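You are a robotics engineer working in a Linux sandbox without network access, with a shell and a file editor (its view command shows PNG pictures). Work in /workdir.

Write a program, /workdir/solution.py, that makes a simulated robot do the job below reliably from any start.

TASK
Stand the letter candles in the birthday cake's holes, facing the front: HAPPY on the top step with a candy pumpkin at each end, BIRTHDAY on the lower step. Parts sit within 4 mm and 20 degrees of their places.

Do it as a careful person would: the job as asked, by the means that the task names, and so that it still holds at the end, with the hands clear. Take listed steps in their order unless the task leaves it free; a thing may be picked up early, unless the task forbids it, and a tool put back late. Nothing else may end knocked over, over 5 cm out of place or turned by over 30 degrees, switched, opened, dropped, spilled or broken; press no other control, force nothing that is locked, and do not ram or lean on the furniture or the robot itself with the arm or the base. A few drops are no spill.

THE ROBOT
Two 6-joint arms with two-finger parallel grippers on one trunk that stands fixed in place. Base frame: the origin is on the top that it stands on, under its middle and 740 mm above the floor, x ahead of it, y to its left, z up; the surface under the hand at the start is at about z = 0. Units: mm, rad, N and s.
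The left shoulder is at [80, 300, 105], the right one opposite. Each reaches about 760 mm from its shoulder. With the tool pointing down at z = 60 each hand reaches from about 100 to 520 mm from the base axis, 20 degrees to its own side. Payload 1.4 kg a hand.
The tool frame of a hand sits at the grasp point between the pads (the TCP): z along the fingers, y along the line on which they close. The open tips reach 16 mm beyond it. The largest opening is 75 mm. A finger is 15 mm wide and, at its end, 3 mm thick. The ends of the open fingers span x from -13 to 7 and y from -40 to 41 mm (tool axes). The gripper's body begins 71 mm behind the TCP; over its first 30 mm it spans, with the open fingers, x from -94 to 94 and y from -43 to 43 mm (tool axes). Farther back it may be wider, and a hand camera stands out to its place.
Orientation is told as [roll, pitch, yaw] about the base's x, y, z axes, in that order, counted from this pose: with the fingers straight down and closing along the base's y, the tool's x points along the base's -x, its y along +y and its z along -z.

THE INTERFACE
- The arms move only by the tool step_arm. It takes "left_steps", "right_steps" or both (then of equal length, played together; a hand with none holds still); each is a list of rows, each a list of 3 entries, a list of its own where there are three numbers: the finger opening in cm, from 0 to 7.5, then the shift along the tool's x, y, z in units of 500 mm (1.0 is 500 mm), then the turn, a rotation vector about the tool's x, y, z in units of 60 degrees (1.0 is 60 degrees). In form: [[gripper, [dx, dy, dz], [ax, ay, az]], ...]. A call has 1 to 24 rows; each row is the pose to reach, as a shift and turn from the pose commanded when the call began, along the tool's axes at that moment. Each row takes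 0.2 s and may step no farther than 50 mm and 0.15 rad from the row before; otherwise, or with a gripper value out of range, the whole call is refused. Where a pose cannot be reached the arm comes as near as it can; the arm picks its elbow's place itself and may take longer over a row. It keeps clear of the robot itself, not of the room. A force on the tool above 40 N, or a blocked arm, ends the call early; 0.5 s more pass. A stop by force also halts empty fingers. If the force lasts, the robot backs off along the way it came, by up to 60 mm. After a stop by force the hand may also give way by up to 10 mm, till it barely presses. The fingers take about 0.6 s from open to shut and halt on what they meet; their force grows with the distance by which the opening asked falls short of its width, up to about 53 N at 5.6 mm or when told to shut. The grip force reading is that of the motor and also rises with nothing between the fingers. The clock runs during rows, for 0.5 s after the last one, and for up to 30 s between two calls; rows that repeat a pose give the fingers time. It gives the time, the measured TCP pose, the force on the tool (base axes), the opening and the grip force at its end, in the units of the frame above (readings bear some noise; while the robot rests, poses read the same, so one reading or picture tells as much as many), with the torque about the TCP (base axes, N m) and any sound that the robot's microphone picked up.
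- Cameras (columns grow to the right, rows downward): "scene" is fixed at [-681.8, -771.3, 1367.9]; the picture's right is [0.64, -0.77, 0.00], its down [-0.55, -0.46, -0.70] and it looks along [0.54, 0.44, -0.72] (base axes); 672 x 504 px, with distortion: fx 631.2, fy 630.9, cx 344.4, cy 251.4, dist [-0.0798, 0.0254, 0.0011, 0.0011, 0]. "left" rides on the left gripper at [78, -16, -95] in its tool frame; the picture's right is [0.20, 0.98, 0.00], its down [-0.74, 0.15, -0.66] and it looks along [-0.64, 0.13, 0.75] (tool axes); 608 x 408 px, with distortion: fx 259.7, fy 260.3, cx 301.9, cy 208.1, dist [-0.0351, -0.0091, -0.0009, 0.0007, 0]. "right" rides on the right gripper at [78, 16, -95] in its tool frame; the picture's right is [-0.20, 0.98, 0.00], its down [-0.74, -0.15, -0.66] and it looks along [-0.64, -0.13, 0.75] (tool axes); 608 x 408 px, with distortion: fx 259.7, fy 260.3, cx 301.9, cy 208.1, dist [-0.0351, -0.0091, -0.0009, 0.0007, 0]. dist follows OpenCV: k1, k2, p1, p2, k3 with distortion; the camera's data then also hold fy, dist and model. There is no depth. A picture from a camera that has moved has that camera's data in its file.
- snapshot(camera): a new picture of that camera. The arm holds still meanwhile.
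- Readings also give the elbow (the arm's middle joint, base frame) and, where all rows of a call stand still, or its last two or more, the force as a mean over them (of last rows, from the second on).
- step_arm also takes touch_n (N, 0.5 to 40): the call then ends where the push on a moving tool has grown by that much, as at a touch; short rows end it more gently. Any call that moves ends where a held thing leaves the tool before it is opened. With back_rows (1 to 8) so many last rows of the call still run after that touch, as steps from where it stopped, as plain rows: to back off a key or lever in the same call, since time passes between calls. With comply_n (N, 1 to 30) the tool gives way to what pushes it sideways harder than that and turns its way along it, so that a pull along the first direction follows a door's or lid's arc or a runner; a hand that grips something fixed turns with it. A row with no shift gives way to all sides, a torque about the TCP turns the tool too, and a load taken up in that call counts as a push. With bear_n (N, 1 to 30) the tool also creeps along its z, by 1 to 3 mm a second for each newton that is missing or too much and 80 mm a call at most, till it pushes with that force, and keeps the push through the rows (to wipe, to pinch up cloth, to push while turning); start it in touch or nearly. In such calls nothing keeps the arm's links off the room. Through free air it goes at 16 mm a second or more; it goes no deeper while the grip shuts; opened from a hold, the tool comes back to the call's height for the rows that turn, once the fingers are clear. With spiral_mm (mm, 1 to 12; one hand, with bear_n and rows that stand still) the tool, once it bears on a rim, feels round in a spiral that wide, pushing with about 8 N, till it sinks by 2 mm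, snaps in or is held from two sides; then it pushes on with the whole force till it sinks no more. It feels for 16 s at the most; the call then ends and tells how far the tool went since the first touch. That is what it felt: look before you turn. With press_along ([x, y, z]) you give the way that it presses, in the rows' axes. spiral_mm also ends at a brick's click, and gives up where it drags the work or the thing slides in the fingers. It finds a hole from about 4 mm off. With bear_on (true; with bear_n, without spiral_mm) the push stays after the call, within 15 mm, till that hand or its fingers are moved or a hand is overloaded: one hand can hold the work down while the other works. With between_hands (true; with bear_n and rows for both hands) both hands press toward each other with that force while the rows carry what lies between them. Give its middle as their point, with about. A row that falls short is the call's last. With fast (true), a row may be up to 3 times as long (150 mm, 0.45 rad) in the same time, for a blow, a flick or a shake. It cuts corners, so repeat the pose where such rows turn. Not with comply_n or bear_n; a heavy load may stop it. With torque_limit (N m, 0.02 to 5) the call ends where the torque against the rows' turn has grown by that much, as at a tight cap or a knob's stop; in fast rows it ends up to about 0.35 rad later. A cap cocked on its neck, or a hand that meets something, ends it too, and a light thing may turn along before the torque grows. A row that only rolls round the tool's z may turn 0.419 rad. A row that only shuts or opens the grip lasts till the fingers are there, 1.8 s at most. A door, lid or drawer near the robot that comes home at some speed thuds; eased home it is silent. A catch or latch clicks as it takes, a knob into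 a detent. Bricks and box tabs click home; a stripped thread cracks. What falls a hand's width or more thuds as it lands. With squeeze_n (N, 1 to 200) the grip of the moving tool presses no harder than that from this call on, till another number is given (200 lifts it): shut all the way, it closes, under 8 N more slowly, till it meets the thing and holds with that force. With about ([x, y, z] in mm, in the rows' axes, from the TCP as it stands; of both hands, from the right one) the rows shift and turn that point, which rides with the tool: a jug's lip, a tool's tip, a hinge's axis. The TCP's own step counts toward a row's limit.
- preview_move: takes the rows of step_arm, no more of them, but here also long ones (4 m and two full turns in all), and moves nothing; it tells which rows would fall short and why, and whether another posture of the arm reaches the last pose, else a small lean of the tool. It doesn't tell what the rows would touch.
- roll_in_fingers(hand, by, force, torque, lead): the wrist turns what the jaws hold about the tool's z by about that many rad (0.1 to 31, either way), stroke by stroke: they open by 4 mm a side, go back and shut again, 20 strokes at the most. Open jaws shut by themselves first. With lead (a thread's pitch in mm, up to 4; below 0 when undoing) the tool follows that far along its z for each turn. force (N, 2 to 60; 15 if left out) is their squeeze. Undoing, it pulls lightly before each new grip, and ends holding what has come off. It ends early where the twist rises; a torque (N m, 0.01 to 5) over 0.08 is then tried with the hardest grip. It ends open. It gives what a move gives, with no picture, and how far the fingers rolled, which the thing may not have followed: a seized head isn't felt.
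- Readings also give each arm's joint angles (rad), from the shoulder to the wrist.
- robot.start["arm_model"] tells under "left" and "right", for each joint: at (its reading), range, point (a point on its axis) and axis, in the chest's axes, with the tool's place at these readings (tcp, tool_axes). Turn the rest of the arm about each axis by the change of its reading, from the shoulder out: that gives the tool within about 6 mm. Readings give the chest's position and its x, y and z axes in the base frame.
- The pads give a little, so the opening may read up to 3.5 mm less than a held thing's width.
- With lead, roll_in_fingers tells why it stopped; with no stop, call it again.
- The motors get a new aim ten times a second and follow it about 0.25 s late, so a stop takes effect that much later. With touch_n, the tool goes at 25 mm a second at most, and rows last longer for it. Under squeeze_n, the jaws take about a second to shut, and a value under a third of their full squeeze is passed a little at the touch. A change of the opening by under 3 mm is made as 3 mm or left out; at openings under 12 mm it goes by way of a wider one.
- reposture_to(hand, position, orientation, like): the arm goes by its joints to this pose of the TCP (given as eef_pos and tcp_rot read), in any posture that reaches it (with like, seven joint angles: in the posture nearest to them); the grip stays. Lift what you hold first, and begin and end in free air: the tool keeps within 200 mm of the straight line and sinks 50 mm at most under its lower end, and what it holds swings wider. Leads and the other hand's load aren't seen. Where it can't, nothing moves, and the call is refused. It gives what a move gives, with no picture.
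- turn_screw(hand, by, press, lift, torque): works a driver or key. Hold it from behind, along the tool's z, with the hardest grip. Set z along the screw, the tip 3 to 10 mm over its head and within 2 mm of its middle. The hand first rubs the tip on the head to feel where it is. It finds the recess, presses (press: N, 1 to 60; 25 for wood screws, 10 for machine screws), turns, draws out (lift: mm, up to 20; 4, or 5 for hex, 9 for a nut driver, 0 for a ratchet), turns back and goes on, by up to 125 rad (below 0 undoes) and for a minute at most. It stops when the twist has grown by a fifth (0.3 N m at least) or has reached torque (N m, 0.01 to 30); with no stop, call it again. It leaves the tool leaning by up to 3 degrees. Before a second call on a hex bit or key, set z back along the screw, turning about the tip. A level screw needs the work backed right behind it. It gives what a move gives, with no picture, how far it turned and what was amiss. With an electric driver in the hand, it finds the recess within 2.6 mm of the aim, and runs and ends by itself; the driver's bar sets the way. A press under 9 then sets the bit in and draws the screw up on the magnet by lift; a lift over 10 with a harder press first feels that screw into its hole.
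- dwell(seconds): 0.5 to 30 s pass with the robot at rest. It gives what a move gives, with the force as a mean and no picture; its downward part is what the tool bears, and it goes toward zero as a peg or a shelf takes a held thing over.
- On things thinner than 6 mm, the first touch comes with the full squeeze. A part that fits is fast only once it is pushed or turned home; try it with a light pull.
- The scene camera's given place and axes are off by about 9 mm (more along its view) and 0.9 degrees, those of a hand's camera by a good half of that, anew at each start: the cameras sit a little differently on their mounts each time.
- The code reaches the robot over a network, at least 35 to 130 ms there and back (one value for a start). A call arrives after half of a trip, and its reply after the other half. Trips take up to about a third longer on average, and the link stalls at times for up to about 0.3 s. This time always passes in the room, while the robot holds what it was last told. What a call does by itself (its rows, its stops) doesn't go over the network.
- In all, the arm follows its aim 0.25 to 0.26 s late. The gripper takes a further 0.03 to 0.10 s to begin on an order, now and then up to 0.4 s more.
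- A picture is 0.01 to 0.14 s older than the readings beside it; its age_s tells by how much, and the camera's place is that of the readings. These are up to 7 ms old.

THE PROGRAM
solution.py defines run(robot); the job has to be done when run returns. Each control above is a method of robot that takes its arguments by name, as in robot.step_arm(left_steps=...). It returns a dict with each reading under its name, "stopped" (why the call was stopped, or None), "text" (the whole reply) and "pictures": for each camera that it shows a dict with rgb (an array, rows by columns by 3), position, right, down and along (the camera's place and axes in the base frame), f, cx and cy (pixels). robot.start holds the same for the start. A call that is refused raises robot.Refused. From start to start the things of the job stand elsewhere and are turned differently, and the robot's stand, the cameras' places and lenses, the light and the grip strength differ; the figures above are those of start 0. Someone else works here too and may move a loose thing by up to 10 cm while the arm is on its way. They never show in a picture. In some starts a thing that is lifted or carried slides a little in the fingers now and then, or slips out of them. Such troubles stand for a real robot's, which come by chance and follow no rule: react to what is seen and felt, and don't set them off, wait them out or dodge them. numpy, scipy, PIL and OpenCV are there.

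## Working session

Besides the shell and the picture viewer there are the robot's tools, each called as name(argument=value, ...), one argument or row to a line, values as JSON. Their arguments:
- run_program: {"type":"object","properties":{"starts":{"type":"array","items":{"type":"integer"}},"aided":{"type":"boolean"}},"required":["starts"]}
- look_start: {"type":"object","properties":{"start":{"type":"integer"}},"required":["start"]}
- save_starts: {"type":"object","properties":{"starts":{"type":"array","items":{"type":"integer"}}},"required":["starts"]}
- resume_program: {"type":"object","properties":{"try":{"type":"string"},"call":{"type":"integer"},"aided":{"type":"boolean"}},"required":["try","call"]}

Start 0 reads:
time_s: 0.0
left_eef_pos: [399.2, 296.2, 127.1]
left_tcp_rot: [-0.011, -0.009, 0.009]
left_force: [-0.8, -0.4, -0.3]
left_ft_torque: [-0.01, -0.03, 0.04]
left_width: 75.0
left_finger_force: 0.1
left_joint angles: [0.003, 0.429, 0.0, 1.292, 1.412, 1.56, 0.012]
left_elbow: [190.0, 298.9, 345.1]
right_eef_pos: [400.0, -296.8, 130.5]
right_tcp_rot: [0.007, -0.009, -0.009]
right_force: [-0.6, 0.1, 0.6]
right_ft_torque: [0.01, -0.03, -0.01]
right_width: 75.0
right_finger_force: 0.1
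right_joint angles: [0.005, 0.435, 0.0, 1.271, 1.428, 1.564, 0.012]
right_elbow: [191.1, -299.1, 345.1]
chest position: [-0.1, 0.0, 105.1]
chest axes: [[1.0, 0.0, 0.0], [0.0, 1.0, 0.0], [0.0, 0.0, 1.0]]
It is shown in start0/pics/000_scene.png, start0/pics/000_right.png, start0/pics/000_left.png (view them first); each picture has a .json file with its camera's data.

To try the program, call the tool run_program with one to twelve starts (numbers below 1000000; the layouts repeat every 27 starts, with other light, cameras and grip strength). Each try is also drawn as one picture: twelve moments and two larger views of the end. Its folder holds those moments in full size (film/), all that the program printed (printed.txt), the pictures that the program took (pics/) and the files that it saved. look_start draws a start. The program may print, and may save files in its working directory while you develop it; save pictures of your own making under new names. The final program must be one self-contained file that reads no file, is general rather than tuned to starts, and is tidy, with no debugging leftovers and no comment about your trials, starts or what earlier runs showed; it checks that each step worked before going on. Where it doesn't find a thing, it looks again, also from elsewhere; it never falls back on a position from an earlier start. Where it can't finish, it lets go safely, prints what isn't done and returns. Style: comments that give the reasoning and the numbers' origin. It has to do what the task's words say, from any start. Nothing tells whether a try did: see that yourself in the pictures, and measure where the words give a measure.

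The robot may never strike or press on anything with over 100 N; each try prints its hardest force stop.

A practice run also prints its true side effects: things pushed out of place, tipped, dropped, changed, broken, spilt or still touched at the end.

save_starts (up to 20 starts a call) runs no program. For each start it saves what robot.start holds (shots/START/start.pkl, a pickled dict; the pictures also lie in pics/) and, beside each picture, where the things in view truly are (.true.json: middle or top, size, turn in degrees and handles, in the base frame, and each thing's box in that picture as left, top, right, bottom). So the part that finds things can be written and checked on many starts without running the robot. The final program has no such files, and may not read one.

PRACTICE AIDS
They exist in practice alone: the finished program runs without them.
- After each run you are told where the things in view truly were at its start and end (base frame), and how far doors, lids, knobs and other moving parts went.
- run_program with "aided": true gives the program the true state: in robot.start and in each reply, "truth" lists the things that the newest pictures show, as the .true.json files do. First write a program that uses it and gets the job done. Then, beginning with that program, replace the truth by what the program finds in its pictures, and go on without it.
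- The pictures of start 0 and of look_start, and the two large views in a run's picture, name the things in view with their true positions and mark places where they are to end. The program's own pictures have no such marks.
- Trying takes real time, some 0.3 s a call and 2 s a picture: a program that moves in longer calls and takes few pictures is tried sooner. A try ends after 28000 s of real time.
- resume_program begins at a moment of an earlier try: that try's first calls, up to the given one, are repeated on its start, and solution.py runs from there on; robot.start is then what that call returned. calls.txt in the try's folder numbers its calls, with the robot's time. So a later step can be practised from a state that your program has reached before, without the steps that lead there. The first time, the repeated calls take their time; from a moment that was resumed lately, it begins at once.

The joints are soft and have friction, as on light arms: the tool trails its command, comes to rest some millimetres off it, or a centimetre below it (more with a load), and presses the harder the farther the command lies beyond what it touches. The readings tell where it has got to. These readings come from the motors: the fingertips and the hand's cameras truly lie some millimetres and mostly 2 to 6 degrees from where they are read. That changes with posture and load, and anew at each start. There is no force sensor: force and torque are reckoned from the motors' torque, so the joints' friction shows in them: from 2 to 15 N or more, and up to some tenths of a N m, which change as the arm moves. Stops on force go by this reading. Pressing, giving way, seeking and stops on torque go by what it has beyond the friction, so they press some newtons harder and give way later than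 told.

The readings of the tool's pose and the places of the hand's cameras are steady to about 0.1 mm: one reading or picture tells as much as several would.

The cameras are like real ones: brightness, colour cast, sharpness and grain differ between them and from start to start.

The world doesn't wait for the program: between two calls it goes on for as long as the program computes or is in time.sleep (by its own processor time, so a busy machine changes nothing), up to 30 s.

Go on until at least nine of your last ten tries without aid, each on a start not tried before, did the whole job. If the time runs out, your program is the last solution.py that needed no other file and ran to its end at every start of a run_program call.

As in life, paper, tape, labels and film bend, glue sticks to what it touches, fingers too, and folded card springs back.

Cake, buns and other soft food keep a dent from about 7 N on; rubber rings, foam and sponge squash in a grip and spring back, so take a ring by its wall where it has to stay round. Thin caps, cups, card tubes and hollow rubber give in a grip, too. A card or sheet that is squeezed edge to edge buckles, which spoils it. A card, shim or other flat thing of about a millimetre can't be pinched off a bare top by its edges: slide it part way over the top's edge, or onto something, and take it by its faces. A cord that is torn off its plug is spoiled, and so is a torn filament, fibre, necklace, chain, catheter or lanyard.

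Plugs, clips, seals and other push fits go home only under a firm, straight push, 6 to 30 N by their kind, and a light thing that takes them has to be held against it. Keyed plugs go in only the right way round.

```bash
cd /workdir; ls -laR . | head -60; nproc; free -g; python3 -c "import cv2, scipy, numpy; print(cv2.__version__, scipy.__version__, numpy.__version__)"
```

```text
.:
total 16
drwxr-xr-x  4 agent agent 4096 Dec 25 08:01 .
drwxr-xr-x 22 root  root  4096 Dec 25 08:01 ..
drwxr-xr-x  2 agent agent 4096 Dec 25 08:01 pics
drwxr-xr-x  3 agent agent 4096 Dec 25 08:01 start0

./pics:
total 8
drwxr-xr-x 2 agent agent 4096 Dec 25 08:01 .
drwxr-xr-x 4 agent agent 4096 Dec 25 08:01 ..

./start0:
total 12
drwxr-xr-x 3 agent agent 4096 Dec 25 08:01 .
drwxr-xr-x 4 agent agent 4096 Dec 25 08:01 ..
drwxr-xr-x 2 agent agent 4096 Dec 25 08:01 pics

./start0/pics:
total 1224
drwxr-xr-x 2 agent agent   4096 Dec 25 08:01 .
drwxr-xr-x 3 agent agent   4096 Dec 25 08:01 ..
-rw-r--r-- 1 agent agent    275 Jan  1  1970 000_left.json
-rw-r--r-- 1 agent agent 336763 Jan  1  1970 000_left.png
-rw-r--r-- 1 agent agent    277 Jan  1  1970 000_right.json
-rw-r--r-- 1 agent agent 374641 Jan  1  1970 000_right.png
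-rw-r--r-- 1 agent agent    273 Jan  1  1970 000_scene.json
-rw-r--r-- 1 agent agent 515083 Jan  1  1970 000_scene.png
2
               total        used        free      shared  buff/cache   available
Mem:               3           0           3           0           0           3
Swap:              0           0           0
4.12.0 1.16.1 2.3.5
```

View /workdir/start0/pics/000_scene.png

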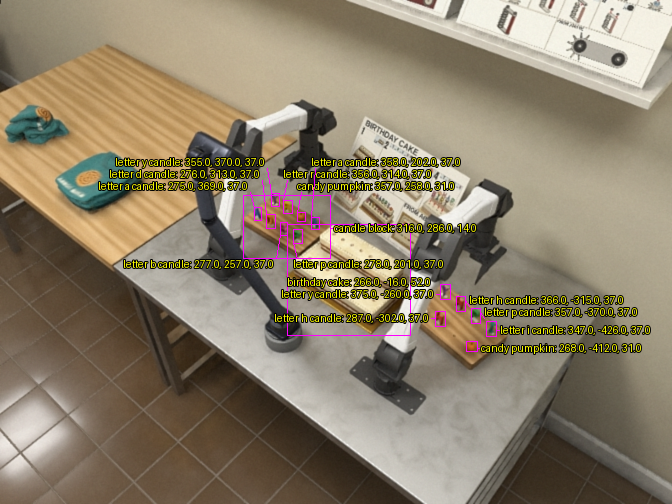

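View /workdir/start0/pics/000_right.png

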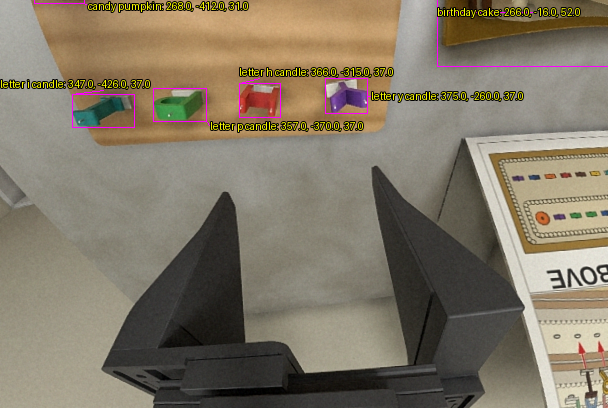

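View /workdir/start0/pics/000_left.png

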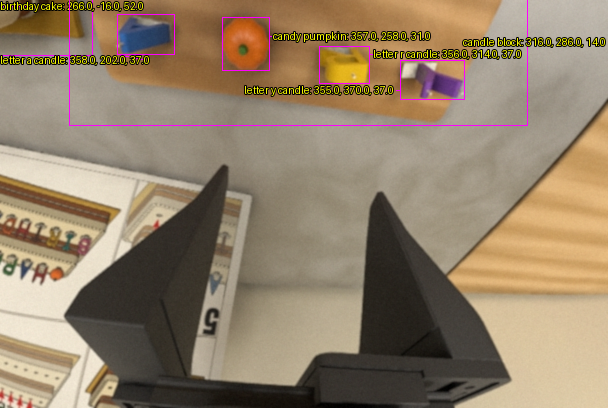

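save_starts(
  starts=[0,1,2,3,4,5,6,7,8,9,10,11,12,13,14,15,16,17,18,19],
)

```text
shots/0: start.pkl, pics/000_scene.true.json, pics/000_right.true.json, pics/000_left.true.json
shots/1: start.pkl, pics/000_scene.true.json, pics/000_right.true.json, pics/000_left.true.json
shots/2: start.pkl, pics/000_scene.true.json, pics/000_right.true.json, pics/000_left.true.json
shots/3: start.pkl, pics/000_scene.true.json, pics/000_right.true.json, pics/000_left.true.json
shots/4: start.pkl, pics/000_scene.true.json, pics/000_right.true.json, pics/000_left.true.json
shots/5: start.pkl, pics/000_scene.true.json, pics/000_right.true.json, pics/000_left.true.json
shots/6: start.pkl, pics/000_scene.true.json, pics/000_right.true.json, pics/000_left.true.json
shots/7: start.pkl, pics/000_scene.true.json, pics/000_right.true.json, pics/000_left.true.json
shots/8: start.pkl, pics/000_scene.true.json, pics/000_right.true.json, pics/000_left.true.json
shots/9: start.pkl, pics/000_scene.true.json, pics/000_right.true.json, pics/000_left.true.json
shots/10: start.pkl, pics/000_scene.true.json, pics/000_right.true.json, pics/000_left.true.json
shots/11: start.pkl, pics/000_scene.true.json, pics/000_right.true.json, pics/000_left.true.json
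shots/12: start.pkl, pics/000_scene.true.json, pics/000_right.true.json, pics/000_left.true.json
shots/13: start.pkl, pics/000_scene.true.json, pics/000_right.true.json, pics/000_left.true.json
shots/14: start.pkl, pics/000_scene.true.json, pics/000_right.true.json, pics/000_left.true.json
shots/15: start.pkl, pics/000_scene.true.json, pics/000_right.true.json, pics/000_left.true.json
shots/16: start.pkl, pics/000_scene.true.json, pics/000_right.true.json, pics/000_left.true.json
shots/17: start.pkl, pics/000_scene.true.json, pics/000_right.true.json, pics/000_left.true.json
shots/18: start.pkl, pics/000_scene.true.json, pics/000_right.true.json, pics/000_left.true.json
shots/19: start.pkl, pics/000_scene.true.json, pics/000_right.true.json, pics/000_left.true.json
```

```bash
cd /workdir; cat start0/pics/*.json; ls -R shots | head -40
```

```text
{"position": [320.7, 280.8, 221.2], "right": [-0.2119, 0.9772, -0.012], "down": [0.7321, 0.1668, 0.6605], "along": [0.6475, 0.1311, -0.7507], "f": 259.7, "cx": 301.9, "cy": 208.1, "fy": 260.3, "dist": [-0.0351, -0.0091, -0.0009, 0.0007, 0], "model": "radial", "age_s": 0.015}{"position": [320.9, -281.1, 224.4], "right": [0.2104, 0.9775, 0.0088], "down": [0.7328, -0.1636, 0.6605], "along": [0.6471, -0.1326, -0.7508], "f": 259.7, "cx": 301.9, "cy": 208.1, "fy": 260.3, "dist": [-0.0351, -0.0091, -0.0009, 0.0007, 0], "model": "radial", "age_s": 0.025}{"position": [-681.8, -771.3, 1367.9], "right": [0.638, -0.7701, 0.0], "down": [-0.552, -0.4573, -0.6973], "along": [0.537, 0.4448, -0.7168], "f": 631.2, "cx": 344.4, "cy": 251.4, "fy": 630.9, "dist": [-0.0798, 0.0254, 0.0011, 0.0011, 0], "model": "radial", "age_s": 0.019}shots:
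0
1
10
11
12
13
14
15
16
17
18
19
2
3
4
5
6
7
8
9

shots/0:
pics
start.pkl

shots/0/pics:
000_left.json
000_left.png
000_left.true.json
000_right.json
000_right.png
000_right.true.json
000_scene.json
000_scene.png
000_scene.true.json

shots/1:
pics
start.pkl
```

```bash
cd /workdir; cat shots/0/pics/000_scene.true.json; echo; cat shots/0/pics/000_left.true.json; echo; python3 -c "
import pickle
d=pickle.load(open('shots/0/start.pkl','rb'))
for k,v in d.items():
    if k=='pictures':
        for c,p in v.items(): print(c,{a:(b if a!='rgb' else b.shape) for a,b in p.items()})
    else: print(k,':',v)
"
```

```text
{"time_s": 0.0, "things": [{"name": "birthday cake", "centre": [266.0, -16.0, 52.0], "size": [320.0, 210.0, 104.0], "yaw": -91.0, "tilt": 0, "foot_top_z": [0.0, 104.0], "box": [287, 224, 410, 335]}, {"name": "candy pumpkin", "centre": [357.0, 258.0, 31.0], "size": [26.0, 26.0, 49.0], "yaw": -82.0, "tilt": 0, "foot_top_z": [6.0, 55.0], "box": [297, 212, 305, 221]}, {"name": "letter h candle", "centre": [287.0, -302.0, 37.0], "size": [22.0, 9.0, 62.0], "yaw": -109.0, "tilt": 0, "foot_top_z": [6.0, 68.0], "box": [435, 311, 445, 326]}, {"name": "letter a candle", "centre": [275.0, 369.0, 37.0], "size": [22.0, 9.0, 62.0], "yaw": -86.0, "tilt": 0, "foot_top_z": [6.0, 68.0], "box": [254, 207, 261, 220]}, {"name": "letter p candle", "centre": [357.0, -370.0, 37.0], "size": [22.0, 9.0, 62.0], "yaw": -104.0, "tilt": 0, "foot_top_z": [6.0, 68.0], "box": [471, 308, 480, 323]}, {"name": "letter p candle", "centre": [278.0, 201.0, 37.0], "size": [22.0, 9.0, 62.0], "yaw": -79.0, "tilt": 0, "foot_top_z": [6.0, 68.0], "box": [293, 229, 302, 243]}, {"name": "letter y candle", "centre": [375.0, -260.0, 37.0], "size": [22.0, 9.0, 62.0], "yaw": -93.0, "tilt": 0, "foot_top_z": [6.0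, 68.0], "box": [440, 284, 450, 299]}, {"name": "candy pumpkin", "centre": [268.0, -412.0, 31.0], "size": [26.0, 26.0, 49.0], "yaw": -109.0, "tilt": 0, "foot_top_z": [6.0, 55.0], "box": [466, 341, 477, 351]}, {"name": "letter b candle", "centre": [277.0, 257.0, 37.0], "size": [22.0, 9.0, 62.0], "yaw": -86.0, "tilt": 0, "foot_top_z": [6.0, 68.0], "box": [280, 222, 287, 235]}, {"name": "letter i candle", "centre": [347.0, -426.0, 37.0], "size": [22.0, 9.0, 62.0], "yaw": -104.0, "tilt": 0, "foot_top_z": [6.0, 68.0], "box": [486, 321, 496, 336]}, {"name": "letter r candle", "centre": [356.0, 314.0, 37.0], "size": [22.0, 9.0, 62.0], "yaw": -79.0, "tilt": 0, "foot_top_z": [6.0, 68.0], "box": [283, 200, 292, 213]}, {"name": "letter h candle", "centre": [366.0, -315.0, 37.0], "size": [22.0, 9.0, 62.0], "yaw": -109.0, "tilt": 0, "foot_top_z": [6.0, 68.0], "box": [456, 296, 465, 311]}, {"name": "letter d candle", "centre": [276.0, 313.0, 37.0], "size": [22.0, 9.0, 62.0], "yaw": -86.0, "tilt": 0, "foot_top_z": [6.0, 68.0], "box": [266, 214, 275, 228]}, {"name": "letter a candle", "centre": [358.0, 202.0, 37.0], "size": [22.0, 9.0, 62.0], "yaw": -93.0, "tilt": 0, "foot_top_z": [6.0, 68.0], "box": [311, 217, 319, 229]}, {"name": "letter y candle", "centre": [355.0, 370.0, 37.0], "size": [22.0, 9.0, 62.0], "yaw": -79.0, "tilt": 0, "foot_top_z": [6.0, 68.0], "box": [271, 193, 279, 206]}, {"name": "candle block", "centre": [316.0, 286.0, 14.0], "size": [240.0, 150.0, 28.0], "yaw": -89.0, "tilt": 0, "foot_top_z": [0.0, 28.0], "box": [243, 195, 330, 258]}]}
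{"time_s": 0.0, "things": [{"name": "birthday cake", "centre": [266.0, -16.0, 52.0], "size": [320.0, 210.0, 104.0], "yaw": -91.0, "tilt": 0, "foot_top_z": [0.0, 104.0], "box": [-20, -27, 92, 55]}, {"name": "candy pumpkin", "centre": [357.0, 258.0, 31.0], "size": [26.0, 26.0, 49.0], "yaw": -82.0, "tilt": 0, "foot_top_z": [6.0, 55.0], "box": [222, 17, 269, 70]}, {"name": "letter h candle", "centre": [287.0, -302.0, 37.0], "size": [22.0, 9.0, 62.0], "yaw": -109.0, "tilt": 0, "foot_top_z": [6.0, 68.0]}, {"name": "letter a candle", "centre": [275.0, 369.0, 37.0], "size": [22.0, 9.0, 62.0], "yaw": -86.0, "tilt": 0, "foot_top_z": [6.0, 68.0]}, {"name": "letter p candle", "centre": [357.0, -370.0, 37.0], "size": [22.0, 9.0, 62.0], "yaw": -104.0, "tilt": 0, "foot_top_z": [6.0, 68.0]}, {"name": "letter p candle", "centre": [278.0, 201.0, 37.0], "size": [22.0, 9.0, 62.0], "yaw": -79.0, "tilt": 0, "foot_top_z": [6.0, 68.0]}, {"name": "letter y candle", "centre": [375.0, -260.0, 37.0], "size": [22.0, 9.0, 62.0], "yaw": -93.0, "tilt": 0, "foot_top_z": [6.0, 68.0]}, {"name": "candy pumpkin", "centre": [268.0, -412.0, 31.0], "size": [26.0, 26.0, 49.0], "yaw": -109.0, "tilt": 0, "foot_top_z": [6.0, 55.0]}, {"name": "letter b candle", "centre": [277.0, 257.0, 37.0], "size": [22.0, 9.0, 62.0], "yaw": -86.0, "tilt": 0, "foot_top_z": [6.0, 68.0]}, {"name": "letter i candle", "centre": [347.0, -426.0, 37.0], "size": [22.0, 9.0, 62.0], "yaw": -104.0, "tilt": 0, "foot_top_z": [6.0, 68.0]}, {"name": "letter r candle", "centre": [356.0, 314.0, 37.0], "size": [22.0, 9.0, 62.0], "yaw": -79.0, "tilt": 0, "foot_top_z": [6.0, 68.0], "box": [319, 46, 369, 83]}, {"name": "letter h candle", "centre": [366.0, -315.0, 37.0], "size": [22.0, 9.0, 62.0], "yaw": -109.0, "tilt": 0, "foot_top_z": [6.0, 68.0]}, {"name":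 "letter d candle", "centre": [276.0, 313.0, 37.0], "size": [22.0, 9.0, 62.0], "yaw": -86.0, "tilt": 0, "foot_top_z": [6.0, 68.0]}, {"name": "letter a candle", "centre": [358.0, 202.0, 37.0], "size": [22.0, 9.0, 62.0], "yaw": -93.0, "tilt": 0, "foot_top_z": [6.0, 68.0], "box": [117, 14, 174, 54]}, {"name": "letter y candle", "centre": [355.0, 370.0, 37.0], "size": [22.0, 9.0, 62.0], "yaw": -79.0, "tilt": 0, "foot_top_z": [6.0, 68.0], "box": [400, 60, 464, 99]}, {"name": "candle block", "centre": [316.0, 286.0, 14.0], "size": [240.0, 150.0, 28.0], "yaw": -89.0, "tilt": 0, "foot_top_z": [0.0, 28.0], "box": [69, -28, 527, 125]}]}
stopped : None
text : time_s: 0.0
left_eef_pos: [399.2, 296.2, 127.1]
left_tcp_rot: [-0.011, -0.009, 0.009]
left_force: [-0.8, -0.4, -0.3]
left_ft_torque: [-0.01, -0.03, 0.04]
left_width: 75.0
left_finger_force: 0.1
left_joint angles: [0.003, 0.429, 0.0, 1.292, 1.412, 1.56, 0.012]
left_elbow: [190.0, 298.9, 345.1]
right_eef_pos: [400.0, -296.8, 130.5]
right_tcp_rot: [0.007, -0.009, -0.009]
right_force: [-0.6, 0.1, 0.6]
right_ft_torque: [0.01, -0.03, -0.01]
right_width: 75.0
right_finger_force: 0.1
right_joint angles: [0.005, 0.435, 0.0, 1.271, 1.428, 1.564, 0.012]
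right_elbow: [191.1, -299.1, 345.1]
chest position: [-0.1, 0.0, 105.1]
chest axes: [[1.0, 0.0, 0.0], [0.0, 1.0, 0.0], [0.0, 0.0, 1.0]]
time_s : 0.0
left_eef_pos : [399.2, 296.2, 127.1]
left_tcp_rot : [-0.011, -0.009, 0.009]
left_force : [-0.8, -0.4, -0.3]
left_ft_torque : [-0.01, -0.03, 0.04]
left_width : 75.0
left_finger_force : 0.1
left_joint angles : [0.003, 0.429, 0.0, 1.292, 1.412, 1.56, 0.012]
left_elbow : [190.0, 298.9, 345.1]
right_eef_pos : [400.0, -296.8, 130.5]
right_tcp_rot : [0.007, -0.009, -0.009]
right_force : [-0.6, 0.1, 0.6]
right_ft_torque : [0.01, -0.03, -0.01]
right_width : 75.0
right_finger_force : 0.1
right_joint angles : [0.005, 0.435, 0.0, 1.271, 1.428, 1.564, 0.012]
right_elbow : [191.1, -299.1, 345.1]
chest position : [-0.1, 0.0, 105.1]
chest axes : [[1.0, 0.0, 0.0], [0.0, 1.0, 0.0], [0.0, 0.0, 1.0]]
scene {'position': array([-681.8, -771.3, 1367.9]), 'right': array([ 0.638 , -0.7701,  0.    ]), 'down': array([-0.552 , -0.4573, -0.6973]), 'along': array([ 0.537 ,  0.4448, -0.7168]), 'f': 631.2, 'cx': 344.4, 'cy': 251.4, 'fy': 630.9, 'dist': array([-0.0798,  0.0254,  0.0011,  0.0011,  0.    ]), 'model': 'radial', 'age_s': 0.019, 'rgb': (504, 672, 3)}
right {'position': array([ 320.9, -281.1,  224.4]), 'right': array([0.2104, 0.9775, 0.0088]), 'down': array([ 0.7328, -0.1636,  0.6605]), 'along': array([ 0.6471, -0.1326, -0.7508]), 'f': 259.7, 'cx': 301.9, 'cy': 208.1, 'fy': 260.3, 'dist': array([-0.0351, -0.0091, -0.0009,  0.0007,  0.    ]), 'model': 'radial', 'age_s': 0.025, 'rgb': (408, 608, 3)}
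left {'position': array([320.7, 280.8, 221.2]), 'right': array([-0.2119,  0.9772, -0.012 ]), 'down': array([0.7321, 0.1668, 0.6605]), 'along': array([ 0.6475,  0.1311, -0.7507]), 'f': 259.7, 'cx': 301.9, 'cy': 208.1, 'fy': 260.3, 'dist': array([-0.0351, -0.0091, -0.0009,  0.0007,  0.    ]), 'model': 'radial', 'age_s': 0.015, 'rgb': (408, 608, 3)}
arm_model : {'left': {'at': [0.00384, 0.42987, 0.0, 1.29119, 1.41162, 1.56015, 0.01292], 'range': [[-2.58309, 3.01942], [-1.53589, 2.05949], [0.0, 0.0], [0.03491, 3.05433], [-1.53589, 1.53589], [0.03491, 3.10669], [-2.05949, 2.05949]], 'point': [[60.0, 300.0, -40.9], [80.0, 299.9, 0.0], [80.0, 299.9, 0.0], [190.0, 299.5, 240.0], [441.2, 298.5, 262.7], [481.4, 298.3, 189.0], [442.2, 298.1, 153.4]], 'axis': [[0.0, 0.0, -1.0], [0.0039, 1.0, 0.0], [0.0, 0.0, 0.0], [0.0039, 1.0, 0.0], [0.0039, 1.0, 0.0], [1.0, -0.0039, 0.0089], [-0.0089, 0.0107, 0.9999]], 'slides': [False, False, False, False, False, False, False], 'tcp': [399.4, 296.3, 22.0], 'tool_axes': [[-0.9999, -0.009, -0.0088], [-0.0089, 0.9999, -0.0108], [0.0089, -0.0107, -0.9999]]}, 'right': {'at': [0.00454, 0.43441, 0.0, 1.2706, 1.42855, 1.56329, 0.01239], 'range': [[-2.58309, 3.01942], [-1.53589, 2.05949], [0.0, 0.0], [0.03491, 3.05433], [-1.53589, 1.53589], [0.03491, 3.10669], [-2.05949, 2.05949]], 'point': [[60.0, -300.0, -40.9], [80.0, -299.9, 0.0], [80.0, -299.9, 0.0], [191.1, -299.4, 239.5], [442.0, -298.3, 266.2], [482.0, -298.1, 192.5], [442.8, -298.0, 156.9]], 'axis': [[0.0, 0.0, 1.0], [-0.0045, 1.0, 0.0], [0.0, 0.0, 0.0], [-0.0045, 1.0, 0.0], [-0.0045, 1.0, 0.0], [-1.0, -0.0045, -0.008], [0.008, 0.0075, -0.9999]], 'slides': [False, False, False, False, False, False, False], 'tcp': [399.9, -296.7, 25.5], 'tool_axes': [[-0.9999, 0.0079, -0.0079], [0.0079, 0.9999, 0.0076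], [0.008, 0.0075, -0.9999]]}}
```

save_starts(
  starts=[20,21,22,23,24,25,26,27,28,29,30,31,32,33,34,35,36,37,38,39],
)

```text
shots/20: start.pkl, pics/000_scene.true.json, pics/000_right.true.json, pics/000_left.true.json
shots/21: start.pkl, pics/000_scene.true.json, pics/000_right.true.json, pics/000_left.true.json
shots/22: start.pkl, pics/000_scene.true.json, pics/000_right.true.json, pics/000_left.true.json
shots/23: start.pkl, pics/000_scene.true.json, pics/000_right.true.json, pics/000_left.true.json
shots/24: start.pkl, pics/000_scene.true.json, pics/000_right.true.json, pics/000_left.true.json
shots/25: start.pkl, pics/000_scene.true.json, pics/000_right.true.json, pics/000_left.true.json
shots/26: start.pkl, pics/000_scene.true.json, pics/000_right.true.json, pics/000_left.true.json
shots/27: start.pkl, pics/000_scene.true.json, pics/000_right.true.json, pics/000_left.true.json
shots/28: start.pkl, pics/000_scene.true.json, pics/000_right.true.json, pics/000_left.true.json
shots/29: start.pkl, pics/000_scene.true.json, pics/000_right.true.json, pics/000_left.true.json
shots/30: start.pkl, pics/000_scene.true.json, pics/000_right.true.json, pics/000_left.true.json
shots/31: start.pkl, pics/000_scene.true.json, pics/000_right.true.json, pics/000_left.true.json
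shots/32: start.pkl, pics/000_scene.true.json, pics/000_right.true.json, pics/000_left.true.json
shots/33: start.pkl, pics/000_scene.true.json, pics/000_right.true.json, pics/000_left.true.json
shots/34: start.pkl, pics/000_scene.true.json, pics/000_right.true.json, pics/000_left.true.json
shots/35: start.pkl, pics/000_scene.true.json, pics/000_right.true.json, pics/000_left.true.json
shots/36: start.pkl, pics/000_scene.true.json, pics/000_right.true.json, pics/000_left.true.json
shots/37: start.pkl, pics/000_scene.true.json, pics/000_right.true.json, pics/000_left.true.json
shots/38: start.pkl, pics/000_scene.true.json, pics/000_right.true.json, pics/000_left.true.json
shots/39: start.pkl, pics/000_scene.true.json, pics/000_right.true.json, pics/000_left.true.json
```

```bash
cd /workdir; mkdir -p dev view; cat > dev/ls_truth.py <<'E'
import json,pickle,numpy as np
for s in range(40):
    T={}
    th=[]
    for c in ['scene','left','right']:
        for t in json.load(open(f'shots/{s}/pics/000_{c}.true.json'))['things']:
            k=(t['name'],tuple(t['centre']))
            if k not in T: T[k]=t
    d=pickle.load(open(f'shots/{s}/start.pkl','rb'))
    print('---',s, len(T), d['left_eef_pos'], d['right_eef_pos'], d['pictures']['scene']['position'])
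    for t in T.values():
        if 'cake' in t['name'] or 'block' in t['name'] or ('candle' not in t['name'] and 'pumpkin' not in t['name']): print('   ',t['name'],t['centre'],t['size'],t['yaw'])
    L=sorted([t for t in T.values() if 'letter' in t['name'] or 'pumpkin' in t['name']],key=lambda t:t['centre'][1])
    print('   ',' '.join(f"{t['name'].split()[1][0].upper() if 'letter' in t['name'] else '@'}({t['centre'][0]:.0f},{t['centre'][1]:.0f},{t['yaw']:.0f})" for t in L))
E
python3 dev/ls_truth.py
```

```text
--- 0 16 [399.2, 296.2, 127.1] [400.0, -296.8, 130.5] [-681.8 -771.3 1367.9]
    birthday cake [266.0, -16.0, 52.0] [320.0, 210.0, 104.0] -91.0
    candle block [316.0, 286.0, 14.0] [240.0, 150.0, 28.0] -89.0
    I(347,-426,-104) @(268,-412,-109) P(357,-370,-104) H(366,-315,-109) H(287,-302,-109) Y(375,-260,-93) P(278,201,-79) A(358,202,-93) B(277,257,-86) @(357,258,-82) D(276,313,-86) R(356,314,-79) A(275,369,-86) Y(355,370,-79)
--- 1 16 [399.8, 296.6, 130.3] [399.8, -297.3, 130.4] [-222.1 -755.3 1067.6]
    birthday cake [380.0, 25.0, 52.0] [320.0, 210.0, 104.0] -86.0
    @(364,-395,-93) I(444,-387,-88) P(438,-331,-88) H(352,-284,-93) H(432,-276,-93) T(347,-228,-77) Y(426,-220,-77) P(350,280,-67) A(428,298,-81) B(338,335,-74) @(403,349,42) D(326,389,-74) R(404,407,-67) A(313,444,-74) Y(391,462,-67)
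--- 2 16 [399.8, 296.3, 128.2] [396.8, -296.6, 132.0] [-173.9  980.8  978.7]
    birthday cake [222.0, 26.0, 52.0] [320.0, 210.0, 104.0] -93.0
    @(230,-368,-97) I(309,-365,-92) P(308,-309,-92) H(226,-256,-97) H(306,-253,-97) T(224,-200,-81) Y(304,-198,-81) A(311,291,-97) P(231,295,-83) @(314,347,-86) B(234,351,-90) R(317,403,-83) D(237,407,-90) Y(319,459,-83) A(240,463,-90)
--- 3 16 [399.5, 296.5, 131.2] [399.2, -297.0, 130.5] [-283.1 -810.3 1521.6]
    birthday cake [333.0, 19.0, 52.0] [320.0, 210.0, 104.0] -23.0
    @(361,-395,-79) I(436,-367,-74) P(416,-314,-74) H(322,-290,-79) H(397,-262,-79) T(302,-237,-63) Y(377,-209,-63) P(344,255,-75) A(424,261,-89) B(339,311,-82) @(419,317,-78) D(335,367,-82) R(415,373,-75) A(331,422,-82) Y(410,429,-75)
--- 4 16 [400.0, 296.3, 130.0] [399.4, -297.0, 130.6] [-740.7 1033.3 1029. ]
    birthday cake [327.0, 21.0, 52.0] [320.0, 210.0, 104.0] 90.0
    I(414,-396,-102) @(334,-384,-107) P(422,-340,-102) H(430,-285,-107) H(351,-273,-107) Y(438,-230,-91) T(359,-218,-91) P(365,272,-63) A(441,295,-77) B(349,326,-70) @(425,349,-66) D(332,380,-70) R(409,403,-63) A(316,433,-70) Y(393,456,-63)
--- 5 16 [399.1, 296.5, 134.8] [399.5, -297.0, 130.8] [-28.5 607.4 812.6]
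    birthday cake [273.0, -28.0, 52.0] [320.0, 210.0, 104.0] -13.0
    @(297,-445,-84) I(374,-425,-79) P(359,-370,-79) H(267,-337,-84) H(344,-316,-84) T(253,-283,-68) Y(330,-262,-68) P(283,221,-71) A(362,233,-85) B(275,277,-78) @(354,288,-74) D(266,332,-78) R(346,344,-71) A(258,387,-78) Y(337,399,-71)
--- 6 16 [399.6, 296.6, 130.1] [399.9, -296.7, 130.7] [-486.1 1010.2 1235.5]
    birthday cake [367.0, -82.0, 52.0] [320.0, 210.0, 104.0] -88.0
    @(378,-497,-99) I(458,-497,-94) P(458,-441,-94) H(378,-385,-99) H(458,-385,-99) Y(458,-329,-83) T(378,-329,-83) P(371,181,-62) A(447,206,-76) B(354,235,-69) @(430,259,-65) D(337,288,-69) R(413,312,-62) A(320,341,-69) Y(396,366,-62)
--- 7 16 [399.7, 296.8, 113.4] [399.5, -296.6, 130.6] [-287.9 -664.9  432. ]
    birthday cake [343.0, -14.0, 52.0] [320.0, 210.0, 104.0] 179.0
    I(366,-432,-113) @(290,-406,-118) P(384,-379,-113) H(402,-326,-118) H(327,-300,-118) Y(421,-274,-102) T(345,-247,-102) P(361,228,-80) A(441,228,-94) @(441,284,-83) B(361,284,-87) R(441,340,-80) D(361,340,-87) A(360,396,-87) Y(440,396,-80)
--- 8 16 [399.4, 296.9, 130.3] [399.6, -297.2, 130.5] [ -2.6 523.6 890.1]
    birthday cake [326.0, 50.0, 52.0] [320.0, 210.0, 104.0] -16.0
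    @(369,-405,-83) I(446,-383,-78) P(431,-329,-78) H(338,-297,-83) H(415,-275,-83) T(323,-243,-67) Y(400,-221,-67) P(357,254,-68) A(436,270,-82) B(346,308,-75) @(424,325,-71) D(335,363,-75) R(413,380,-68) A(323,418,-75) Y(401,434,-68)
--- 9 16 [203.8, 515.2, 134.1] [399.1, -296.8, 130.8] [ 99.9 800.9 847.6]
    birthday cake [338.0, 119.0, 52.0] [320.0, 210.0, 104.0] -92.0
    topper block [356.0, -206.0, 14.0] [240.0, 150.0, 28.0] -76.0
    @(339,-297,-85) I(416,-277,-80) P(402,-223,-80) H(311,-189,-85) H(388,-169,-85) T(297,-135,-69) Y(374,-115,-69) A(391,386,-100) P(311,395,-86) B(318,451,-93) R(403,497,-86) D(324,506,-93) Y(410,553,-86) A(330,562,-93)
--- 10 16 [399.8, 296.8, 119.4] [400.1, -296.6, 130.7] [-240.8 -877.3  977.6]
    birthday cake [284.0, 31.0, 52.0] [320.0, 210.0, 104.0] -90.0
    @(259,-393,-82) I(336,-369,-77) P(319,-316,-77) H(226,-286,-82) H(303,-262,-82) T(210,-232,-66) Y(286,-209,-66) A(294,254,-98) P(214,260,-84) @(298,310,-87) B(218,315,-91) R(302,366,-84) D(222,371,-91) Y(305,422,-84) A(225,427,-91)
--- 11 16 [399.8, 296.7, 130.7] [400.0, -296.7, 130.6] [-1131.2 -1094.7  1397.4]
    birthday cake [278.0, 11.0, 52.0] [320.0, 210.0, 104.0] -18.0
    @(367,-378,-97) I(447,-376,-92) P(445,-320,-92) H(364,-266,-97) H(444,-264,-97) T(362,-210,-81) Y(442,-208,-81) A(417,279,-102) P(338,291,-88) @(426,335,-91) B(347,347,-95) R(434,390,-88) D(355,402,-95) Y(442,446,-88) A(363,457,-95)
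--- 12 16 [308.6, 296.6, 135.7] [397.8, -296.7, 129.8] [-81.4 549.4 924. ]
    birthday cake [178.0, 25.0, 52.0] [320.0, 210.0, 104.0] -90.0
    @(221,-391,-82) I(297,-368,-77) P(281,-314,-77) H(189,-284,-82) H(265,-261,-82) T(173,-230,-66) Y(249,-207,-66) P(182,285,-74) A(261,294,-88) B(176,341,-81) @(255,350,-77) D(169,397,-81) R(249,405,-74) A(163,452,-81) Y(243,461,-74)
--- 13 16 [399.4, 296.8, 109.4] [399.5, -297.0, 130.4] [-548.3 1336.  1556.1]
    birthday cake [337.0, -101.0, 52.0] [320.0, 210.0, 104.0] -164.0
    candle block [362.0, 200.0, 14.0] [240.0, 150.0, 28.0] -82.0
    I(418,-536,-97) @(338,-532,-102) P(421,-480,-97) H(423,-424,-102) H(343,-421,-102) Y(426,-368,-86) T(346,-365,-86) A(414,123,-86) B(327,167,-79) @(406,178,-75) D(319,222,-79) R(398,234,-72) A(311,278,-79) Y(390,289,-72)
--- 14 16 [399.2, 296.7, 124.6] [399.4, -296.5, 130.7] [-455.9  989.9 1242.7]
    birthday cake [332.0, -67.0, 52.0] [320.0, 210.0, 104.0] -87.0
    I(374,-481,-97) @(294,-477,-102) P(377,-425,-97) H(380,-369,-102) H(300,-365,-102) Y(383,-313,-86) T(303,-309,-86) A(443,174,-99) P(364,182,-85) @(449,230,-88) B(369,238,-92) R(454,286,-85) D(374,293,-92) Y(459,342,-85) A(379,349,-92)
--- 15 16 [399.9, 296.4, 123.9] [399.4, -296.6, 130.4] [ -251.4 -1102.2   526.4]
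    birthday cake [281.0, 8.0, 52.0] [320.0, 210.0, 104.0] -180.0
    @(321,-406,-79) I(396,-378,-74) P(377,-325,-74) H(283,-301,-79) H(358,-273,-79) T(263,-248,-63) Y(338,-220,-63) A(355,252,-95) P(275,253,-81) @(356,308,-84) B(276,309,-88) R(357,364,-81) D(277,365,-88) Y(357,420,-81) A(277,421,-88)
--- 16 16 [399.3, 297.1, 121.6] [399.8, -297.2, 130.8] [-237.6 -812.6 1032.4]
    birthday cake [295.0, 38.0, 52.0] [320.0, 210.0, 104.0] -92.0
    I(311,-404,-128) @(245,-359,-133) P(343,-357,-128) H(374,-311,-133) H(308,-266,-133) Y(406,-265,-117) T(340,-220,-117) P(273,285,-80) A(353,285,-94) @(353,341,-83) B(273,341,-87) R(352,397,-80) D(272,397,-87) A(272,452,-87) Y(352,453,-80)
--- 17 16 [399.3, 296.2, 133.5] [397.7, -298.2, 131.8] [-158.7  541.5  821.8]
    birthday cake [323.0, 22.0, 52.0] [320.0, 210.0, 104.0] -93.0
    @(374,-402,-94) I(454,-396,-89) P(449,-340,-89) H(365,-290,-94) H(445,-284,-94) T(360,-235,-78) Y(440,-228,-78) P(345,281,-75) A(425,288,-89) B(340,337,-82) @(420,344,-78) D(335,392,-82) R(415,399,-75) A(330,448,-82) Y(410,455,-75)
--- 18 16 [400.0, 296.2, 119.0] [308.9, -297.5, 130.2] [-88.9  -3.3 615.8]
    birthday cake [223.0, -14.0, 52.0] [320.0, 210.0, 104.0] -90.0
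    topper block [244.0, -336.0, 14.0] [240.0, 150.0, 28.0] -93.0
    I(279,-422,-97) @(199,-417,-102) P(282,-366,-97) H(286,-310,-102) H(206,-305,-102) Y(289,-254,-86) T(209,-249,-86) P(238,240,-76) A(318,245,-90) B(235,296,-83) @(315,300,-79) D(232,351,-83) R(311,356,-76) Y(308,412,-76)
--- 19 16 [399.7, 296.7, 134.9] [399.4, -296.8, 130.7] [-461.6 -683.   984.4]
    birthday cake [319.0, -20.0, 52.0] [320.0, 210.0, 104.0] -85.0
    I(362,-459,-128) @(295,-414,-133) P(393,-413,-128) H(424,-367,-133) H(358,-322,-133) Y(456,-320,-117) T(390,-275,-117) P(370,219,-67) A(448,237,-81) B(358,274,-74) @(436,292,-70) D(345,328,-74) R(423,346,-67) A(333,383,-74) Y(411,401,-67)
--- 20 16 [399.5, 296.3, 120.3] [399.6, -296.9, 130.5] [-25.8 477.1 913. ]
    birthday cake [236.0, -22.0, 52.0] [320.0, 210.0, 104.0] -174.0
    candle block [305.0, 277.0, 14.0] [240.0, 150.0, 28.0] -86.0
    topper block [286.0, -413.0, 14.0] [240.0, 150.0, 28.0] -99.0
    I(313,-502,-103) @(234,-491,-108) P(322,-447,-103) H(330,-392,-108) H(251,-380,-108) Y(338,-336,-92) T(259,-324,-92) A(351,196,-90) @(347,252,-79) D(264,302,-83) R(344,307,-76) A(260,358,-83) Y(340,363,-76)
--- 21 16 [399.4, 296.9, 130.4] [189.7, -523.2, 131.1] [ -34.     6.3 1035.9]
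    birthday cake [341.0, -122.0, 52.0] [320.0, 210.0, 104.0] -91.0
    @(349,-556,-79) I(424,-528,-74) P(405,-476,-74) H(310,-451,-79) H(385,-423,-79) T(291,-398,-63) Y(366,-371,-63) A(413,106,-107) P(335,124,-93) @(426,160,-96) B(348,179,-100) R(439,215,-93) D(361,233,-100) Y(452,269,-93) A(374,288,-100)
--- 22 16 [399.4, 296.9, 122.0] [399.1, -296.9, 130.6] [-109.6 -465.8  942.3]
    birthday cake [289.0, -74.0, 52.0] [320.0, 210.0, 104.0] -87.0
    I(376,-499,-97) @(296,-495,-102) P(379,-443,-97) H(383,-387,-102) H(303,-383,-102) Y(386,-331,-86) T(306,-327,-86) A(376,173,-104) P(298,187,-90) @(386,228,-93) B(307,242,-97) R(396,283,-90) D(317,297,-97) Y(406,338,-90) A(327,352,-97)
--- 23 16 [399.1, 296.4, 130.2] [399.4, -296.7, 130.7] [-944.8 1337.1 1450.5]
    birthday cake [328.0, 91.0, 52.0] [320.0, 210.0, 104.0] -89.0
    I(403,-325,-107) @(325,-307,-112) P(416,-271,-107) H(428,-216,-112) H(350,-198,-112) Y(441,-162,-96) T(363,-144,-96) A(447,343,-95) P(368,345,-81) @(449,399,-84) B(369,401,-88) R(450,455,-81) D(370,457,-88) Y(451,511,-81) A(371,513,-88)
--- 24 16 [399.9, 296.7, 123.5] [399.6, -296.9, 130.7] [-257.3  689.2  501.6]
    birthday cake [279.0, -25.0, 52.0] [320.0, 210.0, 104.0] -91.0
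    @(332,-435,-82) I(409,-411,-77) P(392,-357,-77) H(299,-328,-82) H(375,-304,-82) T(282,-274,-66) Y(359,-250,-66) P(323,229,-61) A(398,255,-75) B(304,281,-68) @(380,308,-64) D(286,334,-68) R(362,361,-61) A(268,387,-68) Y(343,413,-61)
--- 25 16 [399.6, 296.8, 130.2] [399.6, -297.3, 130.7] [  89.9  171.3 1089.7]
    birthday cake [330.0, 71.0, 52.0] [320.0, 210.0, 104.0] -14.0
    I(419,-352,-102) @(340,-341,-107) P(427,-296,-102) H(435,-241,-107) H(355,-230,-107) Y(442,-185,-91) T(363,-174,-91) A(407,303,-95) P(327,305,-81) @(408,359,-84) B(328,361,-88) R(410,415,-81) D(330,417,-88) Y(411,471,-81) A(331,473,-88)
--- 26 16 [399.5, 296.4, 130.4] [398.9, -296.8, 130.9] [-102.  -443.9 1369.8]
    birthday cake [284.0, -75.0, 52.0] [320.0, 210.0, 104.0] -93.0
    I(326,-496,-116) @(251,-466,-121) P(347,-444,-116) H(368,-392,-121) H(293,-362,-121) Y(389,-340,-105) T(314,-310,-105) A(398,184,-96) P(318,188,-82) @(400,240,-85) B(320,244,-89) R(402,296,-82) D(322,300,-89) Y(405,352,-82) A(325,356,-89)
--- 27 16 [399.5, 296.3, 126.8] [399.6, -296.8, 130.5] [-326.9 -557.   673.7]
    birthday cake [266.0, -16.0, 52.0] [320.0, 210.0, 104.0] -91.0
    I(347,-426,-104) @(268,-412,-109) P(357,-370,-104) H(366,-315,-109) H(287,-302,-109) Y(375,-260,-93) T(297,-246,-93) P(278,201,-79) A(358,202,-93) B(277,257,-86) @(357,258,-82) D(276,313,-86) R(356,314,-79) A(275,369,-86) Y(355,370,-79)
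--- 28 16 [399.9, 296.6, 130.6] [400.2, -297.0, 130.7] [-341.5 -921.3 1430.1]
    birthday cake [380.0, 25.0, 52.0] [320.0, 210.0, 104.0] -86.0
    @(364,-395,-93) I(444,-387,-88) P(438,-331,-88) H(352,-284,-93) H(432,-276,-93) T(347,-228,-77) Y(426,-220,-77) P(350,280,-67) A(428,298,-81) B(338,335,-74) @(403,349,42) D(326,389,-74) R(404,407,-67) A(313,444,-74) Y(391,462,-67)
--- 29 16 [399.6, 296.3, 128.5] [397.0, -296.2, 131.7] [-220.4  689.8  711.4]
    birthday cake [222.0, 26.0, 52.0] [320.0, 210.0, 104.0] -93.0
    @(230,-368,-97) I(309,-365,-92) P(308,-309,-92) H(226,-256,-97) H(306,-253,-97) T(224,-200,-81) Y(304,-198,-81) A(311,291,-97) P(231,295,-83) @(314,347,-86) B(234,351,-90) R(317,403,-83) D(237,407,-90) Y(319,459,-83) A(240,463,-90)
--- 30 16 [399.6, 296.5, 131.1] [399.2, -297.2, 130.7] [ -273.5 -1044.9  1345.2]
    birthday cake [333.0, 19.0, 52.0] [320.0, 210.0, 104.0] -23.0
    @(361,-395,-79) I(436,-367,-74) P(416,-314,-74) H(322,-290,-79) H(397,-262,-79) T(302,-237,-63) Y(377,-209,-63) P(344,255,-75) A(424,261,-89) B(339,311,-82) @(419,317,-78) D(335,367,-82) R(415,373,-75) A(331,422,-82) Y(410,429,-75)
--- 31 16 [399.9, 296.4, 129.9] [399.3, -296.9, 130.7] [-97.2 467.5 905.1]
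    birthday cake [327.0, 21.0, 52.0] [320.0, 210.0, 104.0] 90.0
    I(414,-396,-102) @(334,-384,-107) P(422,-340,-102) H(430,-285,-107) H(351,-273,-107) Y(438,-230,-91) T(359,-218,-91) P(365,272,-63) A(441,295,-77) B(349,326,-70) @(425,349,-66) D(332,380,-70) R(409,403,-63) A(316,433,-70) Y(393,456,-63)
--- 32 16 [399.7, 296.3, 134.8] [399.6, -296.8, 130.9] [ -430.2 -1290.   1054.6]
    birthday cake [273.0, -28.0, 52.0] [320.0, 210.0, 104.0] -13.0
    @(297,-445,-84) I(374,-425,-79) P(359,-370,-79) H(267,-337,-84) H(344,-316,-84) T(253,-283,-68) Y(330,-262,-68) P(283,221,-71) A(362,233,-85) B(275,277,-78) @(354,288,-74) D(266,332,-78) R(346,344,-71) A(258,387,-78) Y(337,399,-71)
--- 33 16 [399.4, 296.4, 130.1] [399.5, -296.8, 130.7] [-534.2  783.  1394.6]
    birthday cake [367.0, -82.0, 52.0] [320.0, 210.0, 104.0] -88.0
    @(378,-497,-99) I(458,-497,-94) P(458,-441,-94) H(378,-385,-99) H(458,-385,-99) Y(458,-329,-83) T(378,-329,-83) P(371,181,-62) A(447,206,-76) B(354,235,-69) @(430,259,-65) D(337,288,-69) R(413,312,-62) A(320,341,-69) Y(396,366,-62)
--- 34 16 [399.7, 296.7, 113.1] [399.4, -296.5, 130.6] [-232.1  895.4 1486.4]
    birthday cake [343.0, -14.0, 52.0] [320.0, 210.0, 104.0] 179.0
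    I(366,-432,-113) @(290,-406,-118) P(384,-379,-113) H(402,-326,-118) H(327,-300,-118) Y(421,-274,-102) T(345,-247,-102) P(361,228,-80) A(441,228,-94) @(441,284,-83) B(361,284,-87) R(441,340,-80) D(361,340,-87) A(360,396,-87) Y(440,396,-80)
--- 35 16 [399.4, 297.0, 130.4] [399.7, -297.0, 130.6] [ 116.3 -194.  1069.8]
    birthday cake [326.0, 50.0, 52.0] [320.0, 210.0, 104.0] -16.0
    @(369,-405,-83) I(446,-383,-78) P(431,-329,-78) H(338,-297,-83) H(415,-275,-83) T(323,-243,-67) Y(400,-221,-67) P(357,254,-68) A(436,270,-82) B(346,308,-75) @(424,325,-71) D(335,363,-75) R(413,380,-68) A(323,418,-75) Y(401,434,-68)
--- 36 16 [203.8, 515.1, 134.3] [399.0, -297.0, 131.0] [-468.  -619.3  919.3]
    birthday cake [338.0, 119.0, 52.0] [320.0, 210.0, 104.0] -92.0
    topper block [356.0, -206.0, 14.0] [240.0, 150.0, 28.0] -76.0
    @(339,-297,-85) I(416,-277,-80) P(402,-223,-80) H(388,-169,-85) T(297,-135,-69) Y(374,-115,-69) A(391,386,-100) P(311,395,-86) @(397,442,-89) B(318,451,-93) R(403,497,-86) D(324,506,-93) Y(410,553,-86) A(330,562,-93)
--- 37 16 [399.8, 296.9, 119.5] [399.8, -296.7, 130.6] [-498.3 -968.2 1345.5]
    birthday cake [284.0, 31.0, 52.0] [320.0, 210.0, 104.0] -90.0
    topper block [273.0, -301.0, 14.0] [240.0, 150.0, 28.0] -73.0
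    candle block [260.0, 341.0, 14.0] [240.0, 150.0, 28.0] -94.0
    @(259,-393,-82) I(336,-369,-77) P(319,-316,-77) H(226,-286,-82) H(303,-262,-82) A(294,254,-98) P(214,260,-84) @(298,310,-87) B(218,315,-91) R(302,366,-84) D(222,371,-91) Y(305,422,-84) A(225,427,-91)
--- 38 16 [399.7, 296.7, 130.7] [399.8, -296.5, 130.8] [-537.2 -954.4 1268. ]
    birthday cake [278.0, 11.0, 52.0] [320.0, 210.0, 104.0] -18.0
    @(367,-378,-97) I(447,-376,-92) P(445,-320,-92) H(364,-266,-97) H(444,-264,-97) T(362,-210,-81) Y(442,-208,-81) A(417,279,-102) P(338,291,-88) @(426,335,-91) B(347,347,-95) R(434,390,-88) D(355,402,-95) Y(442,446,-88) A(363,457,-95)
--- 39 16 [308.5, 296.7, 135.6] [397.5, -296.8, 129.8] [-390.4 1123.7  535.2]
    birthday cake [178.0, 25.0, 52.0] [320.0, 210.0, 104.0] -90.0
    candle block [212.0, 373.0, 14.0] [240.0, 150.0, 28.0] -84.0
    @(221,-391,-82) I(297,-368,-77) P(281,-314,-77) H(189,-284,-82) H(265,-261,-82) T(173,-230,-66) P(182,285,-74) A(261,294,-88) B(176,341,-81) @(255,350,-77) D(169,397,-81) R(249,405,-74) A(163,452,-81) Y(243,461,-74)
```

```bash
cd /workdir; python3 -c "
import cv2,numpy as np
ims=[cv2.imread(f'shots/{s}/pics/000_scene.png') for s in range(6)]
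cv2.imwrite('view/a.png',np.vstack([np.hstack(ims[:3]),np.hstack(ims[3:])]))
im=cv2.imread('shots/0/pics/000_scene.png')[100:380,220:520]
cv2.imwrite('view/b.png',cv2.resize(im,None,fx=4,fy=4,interpolation=cv2.INTER_CUBIC))
"
```

```text
(no output)
```

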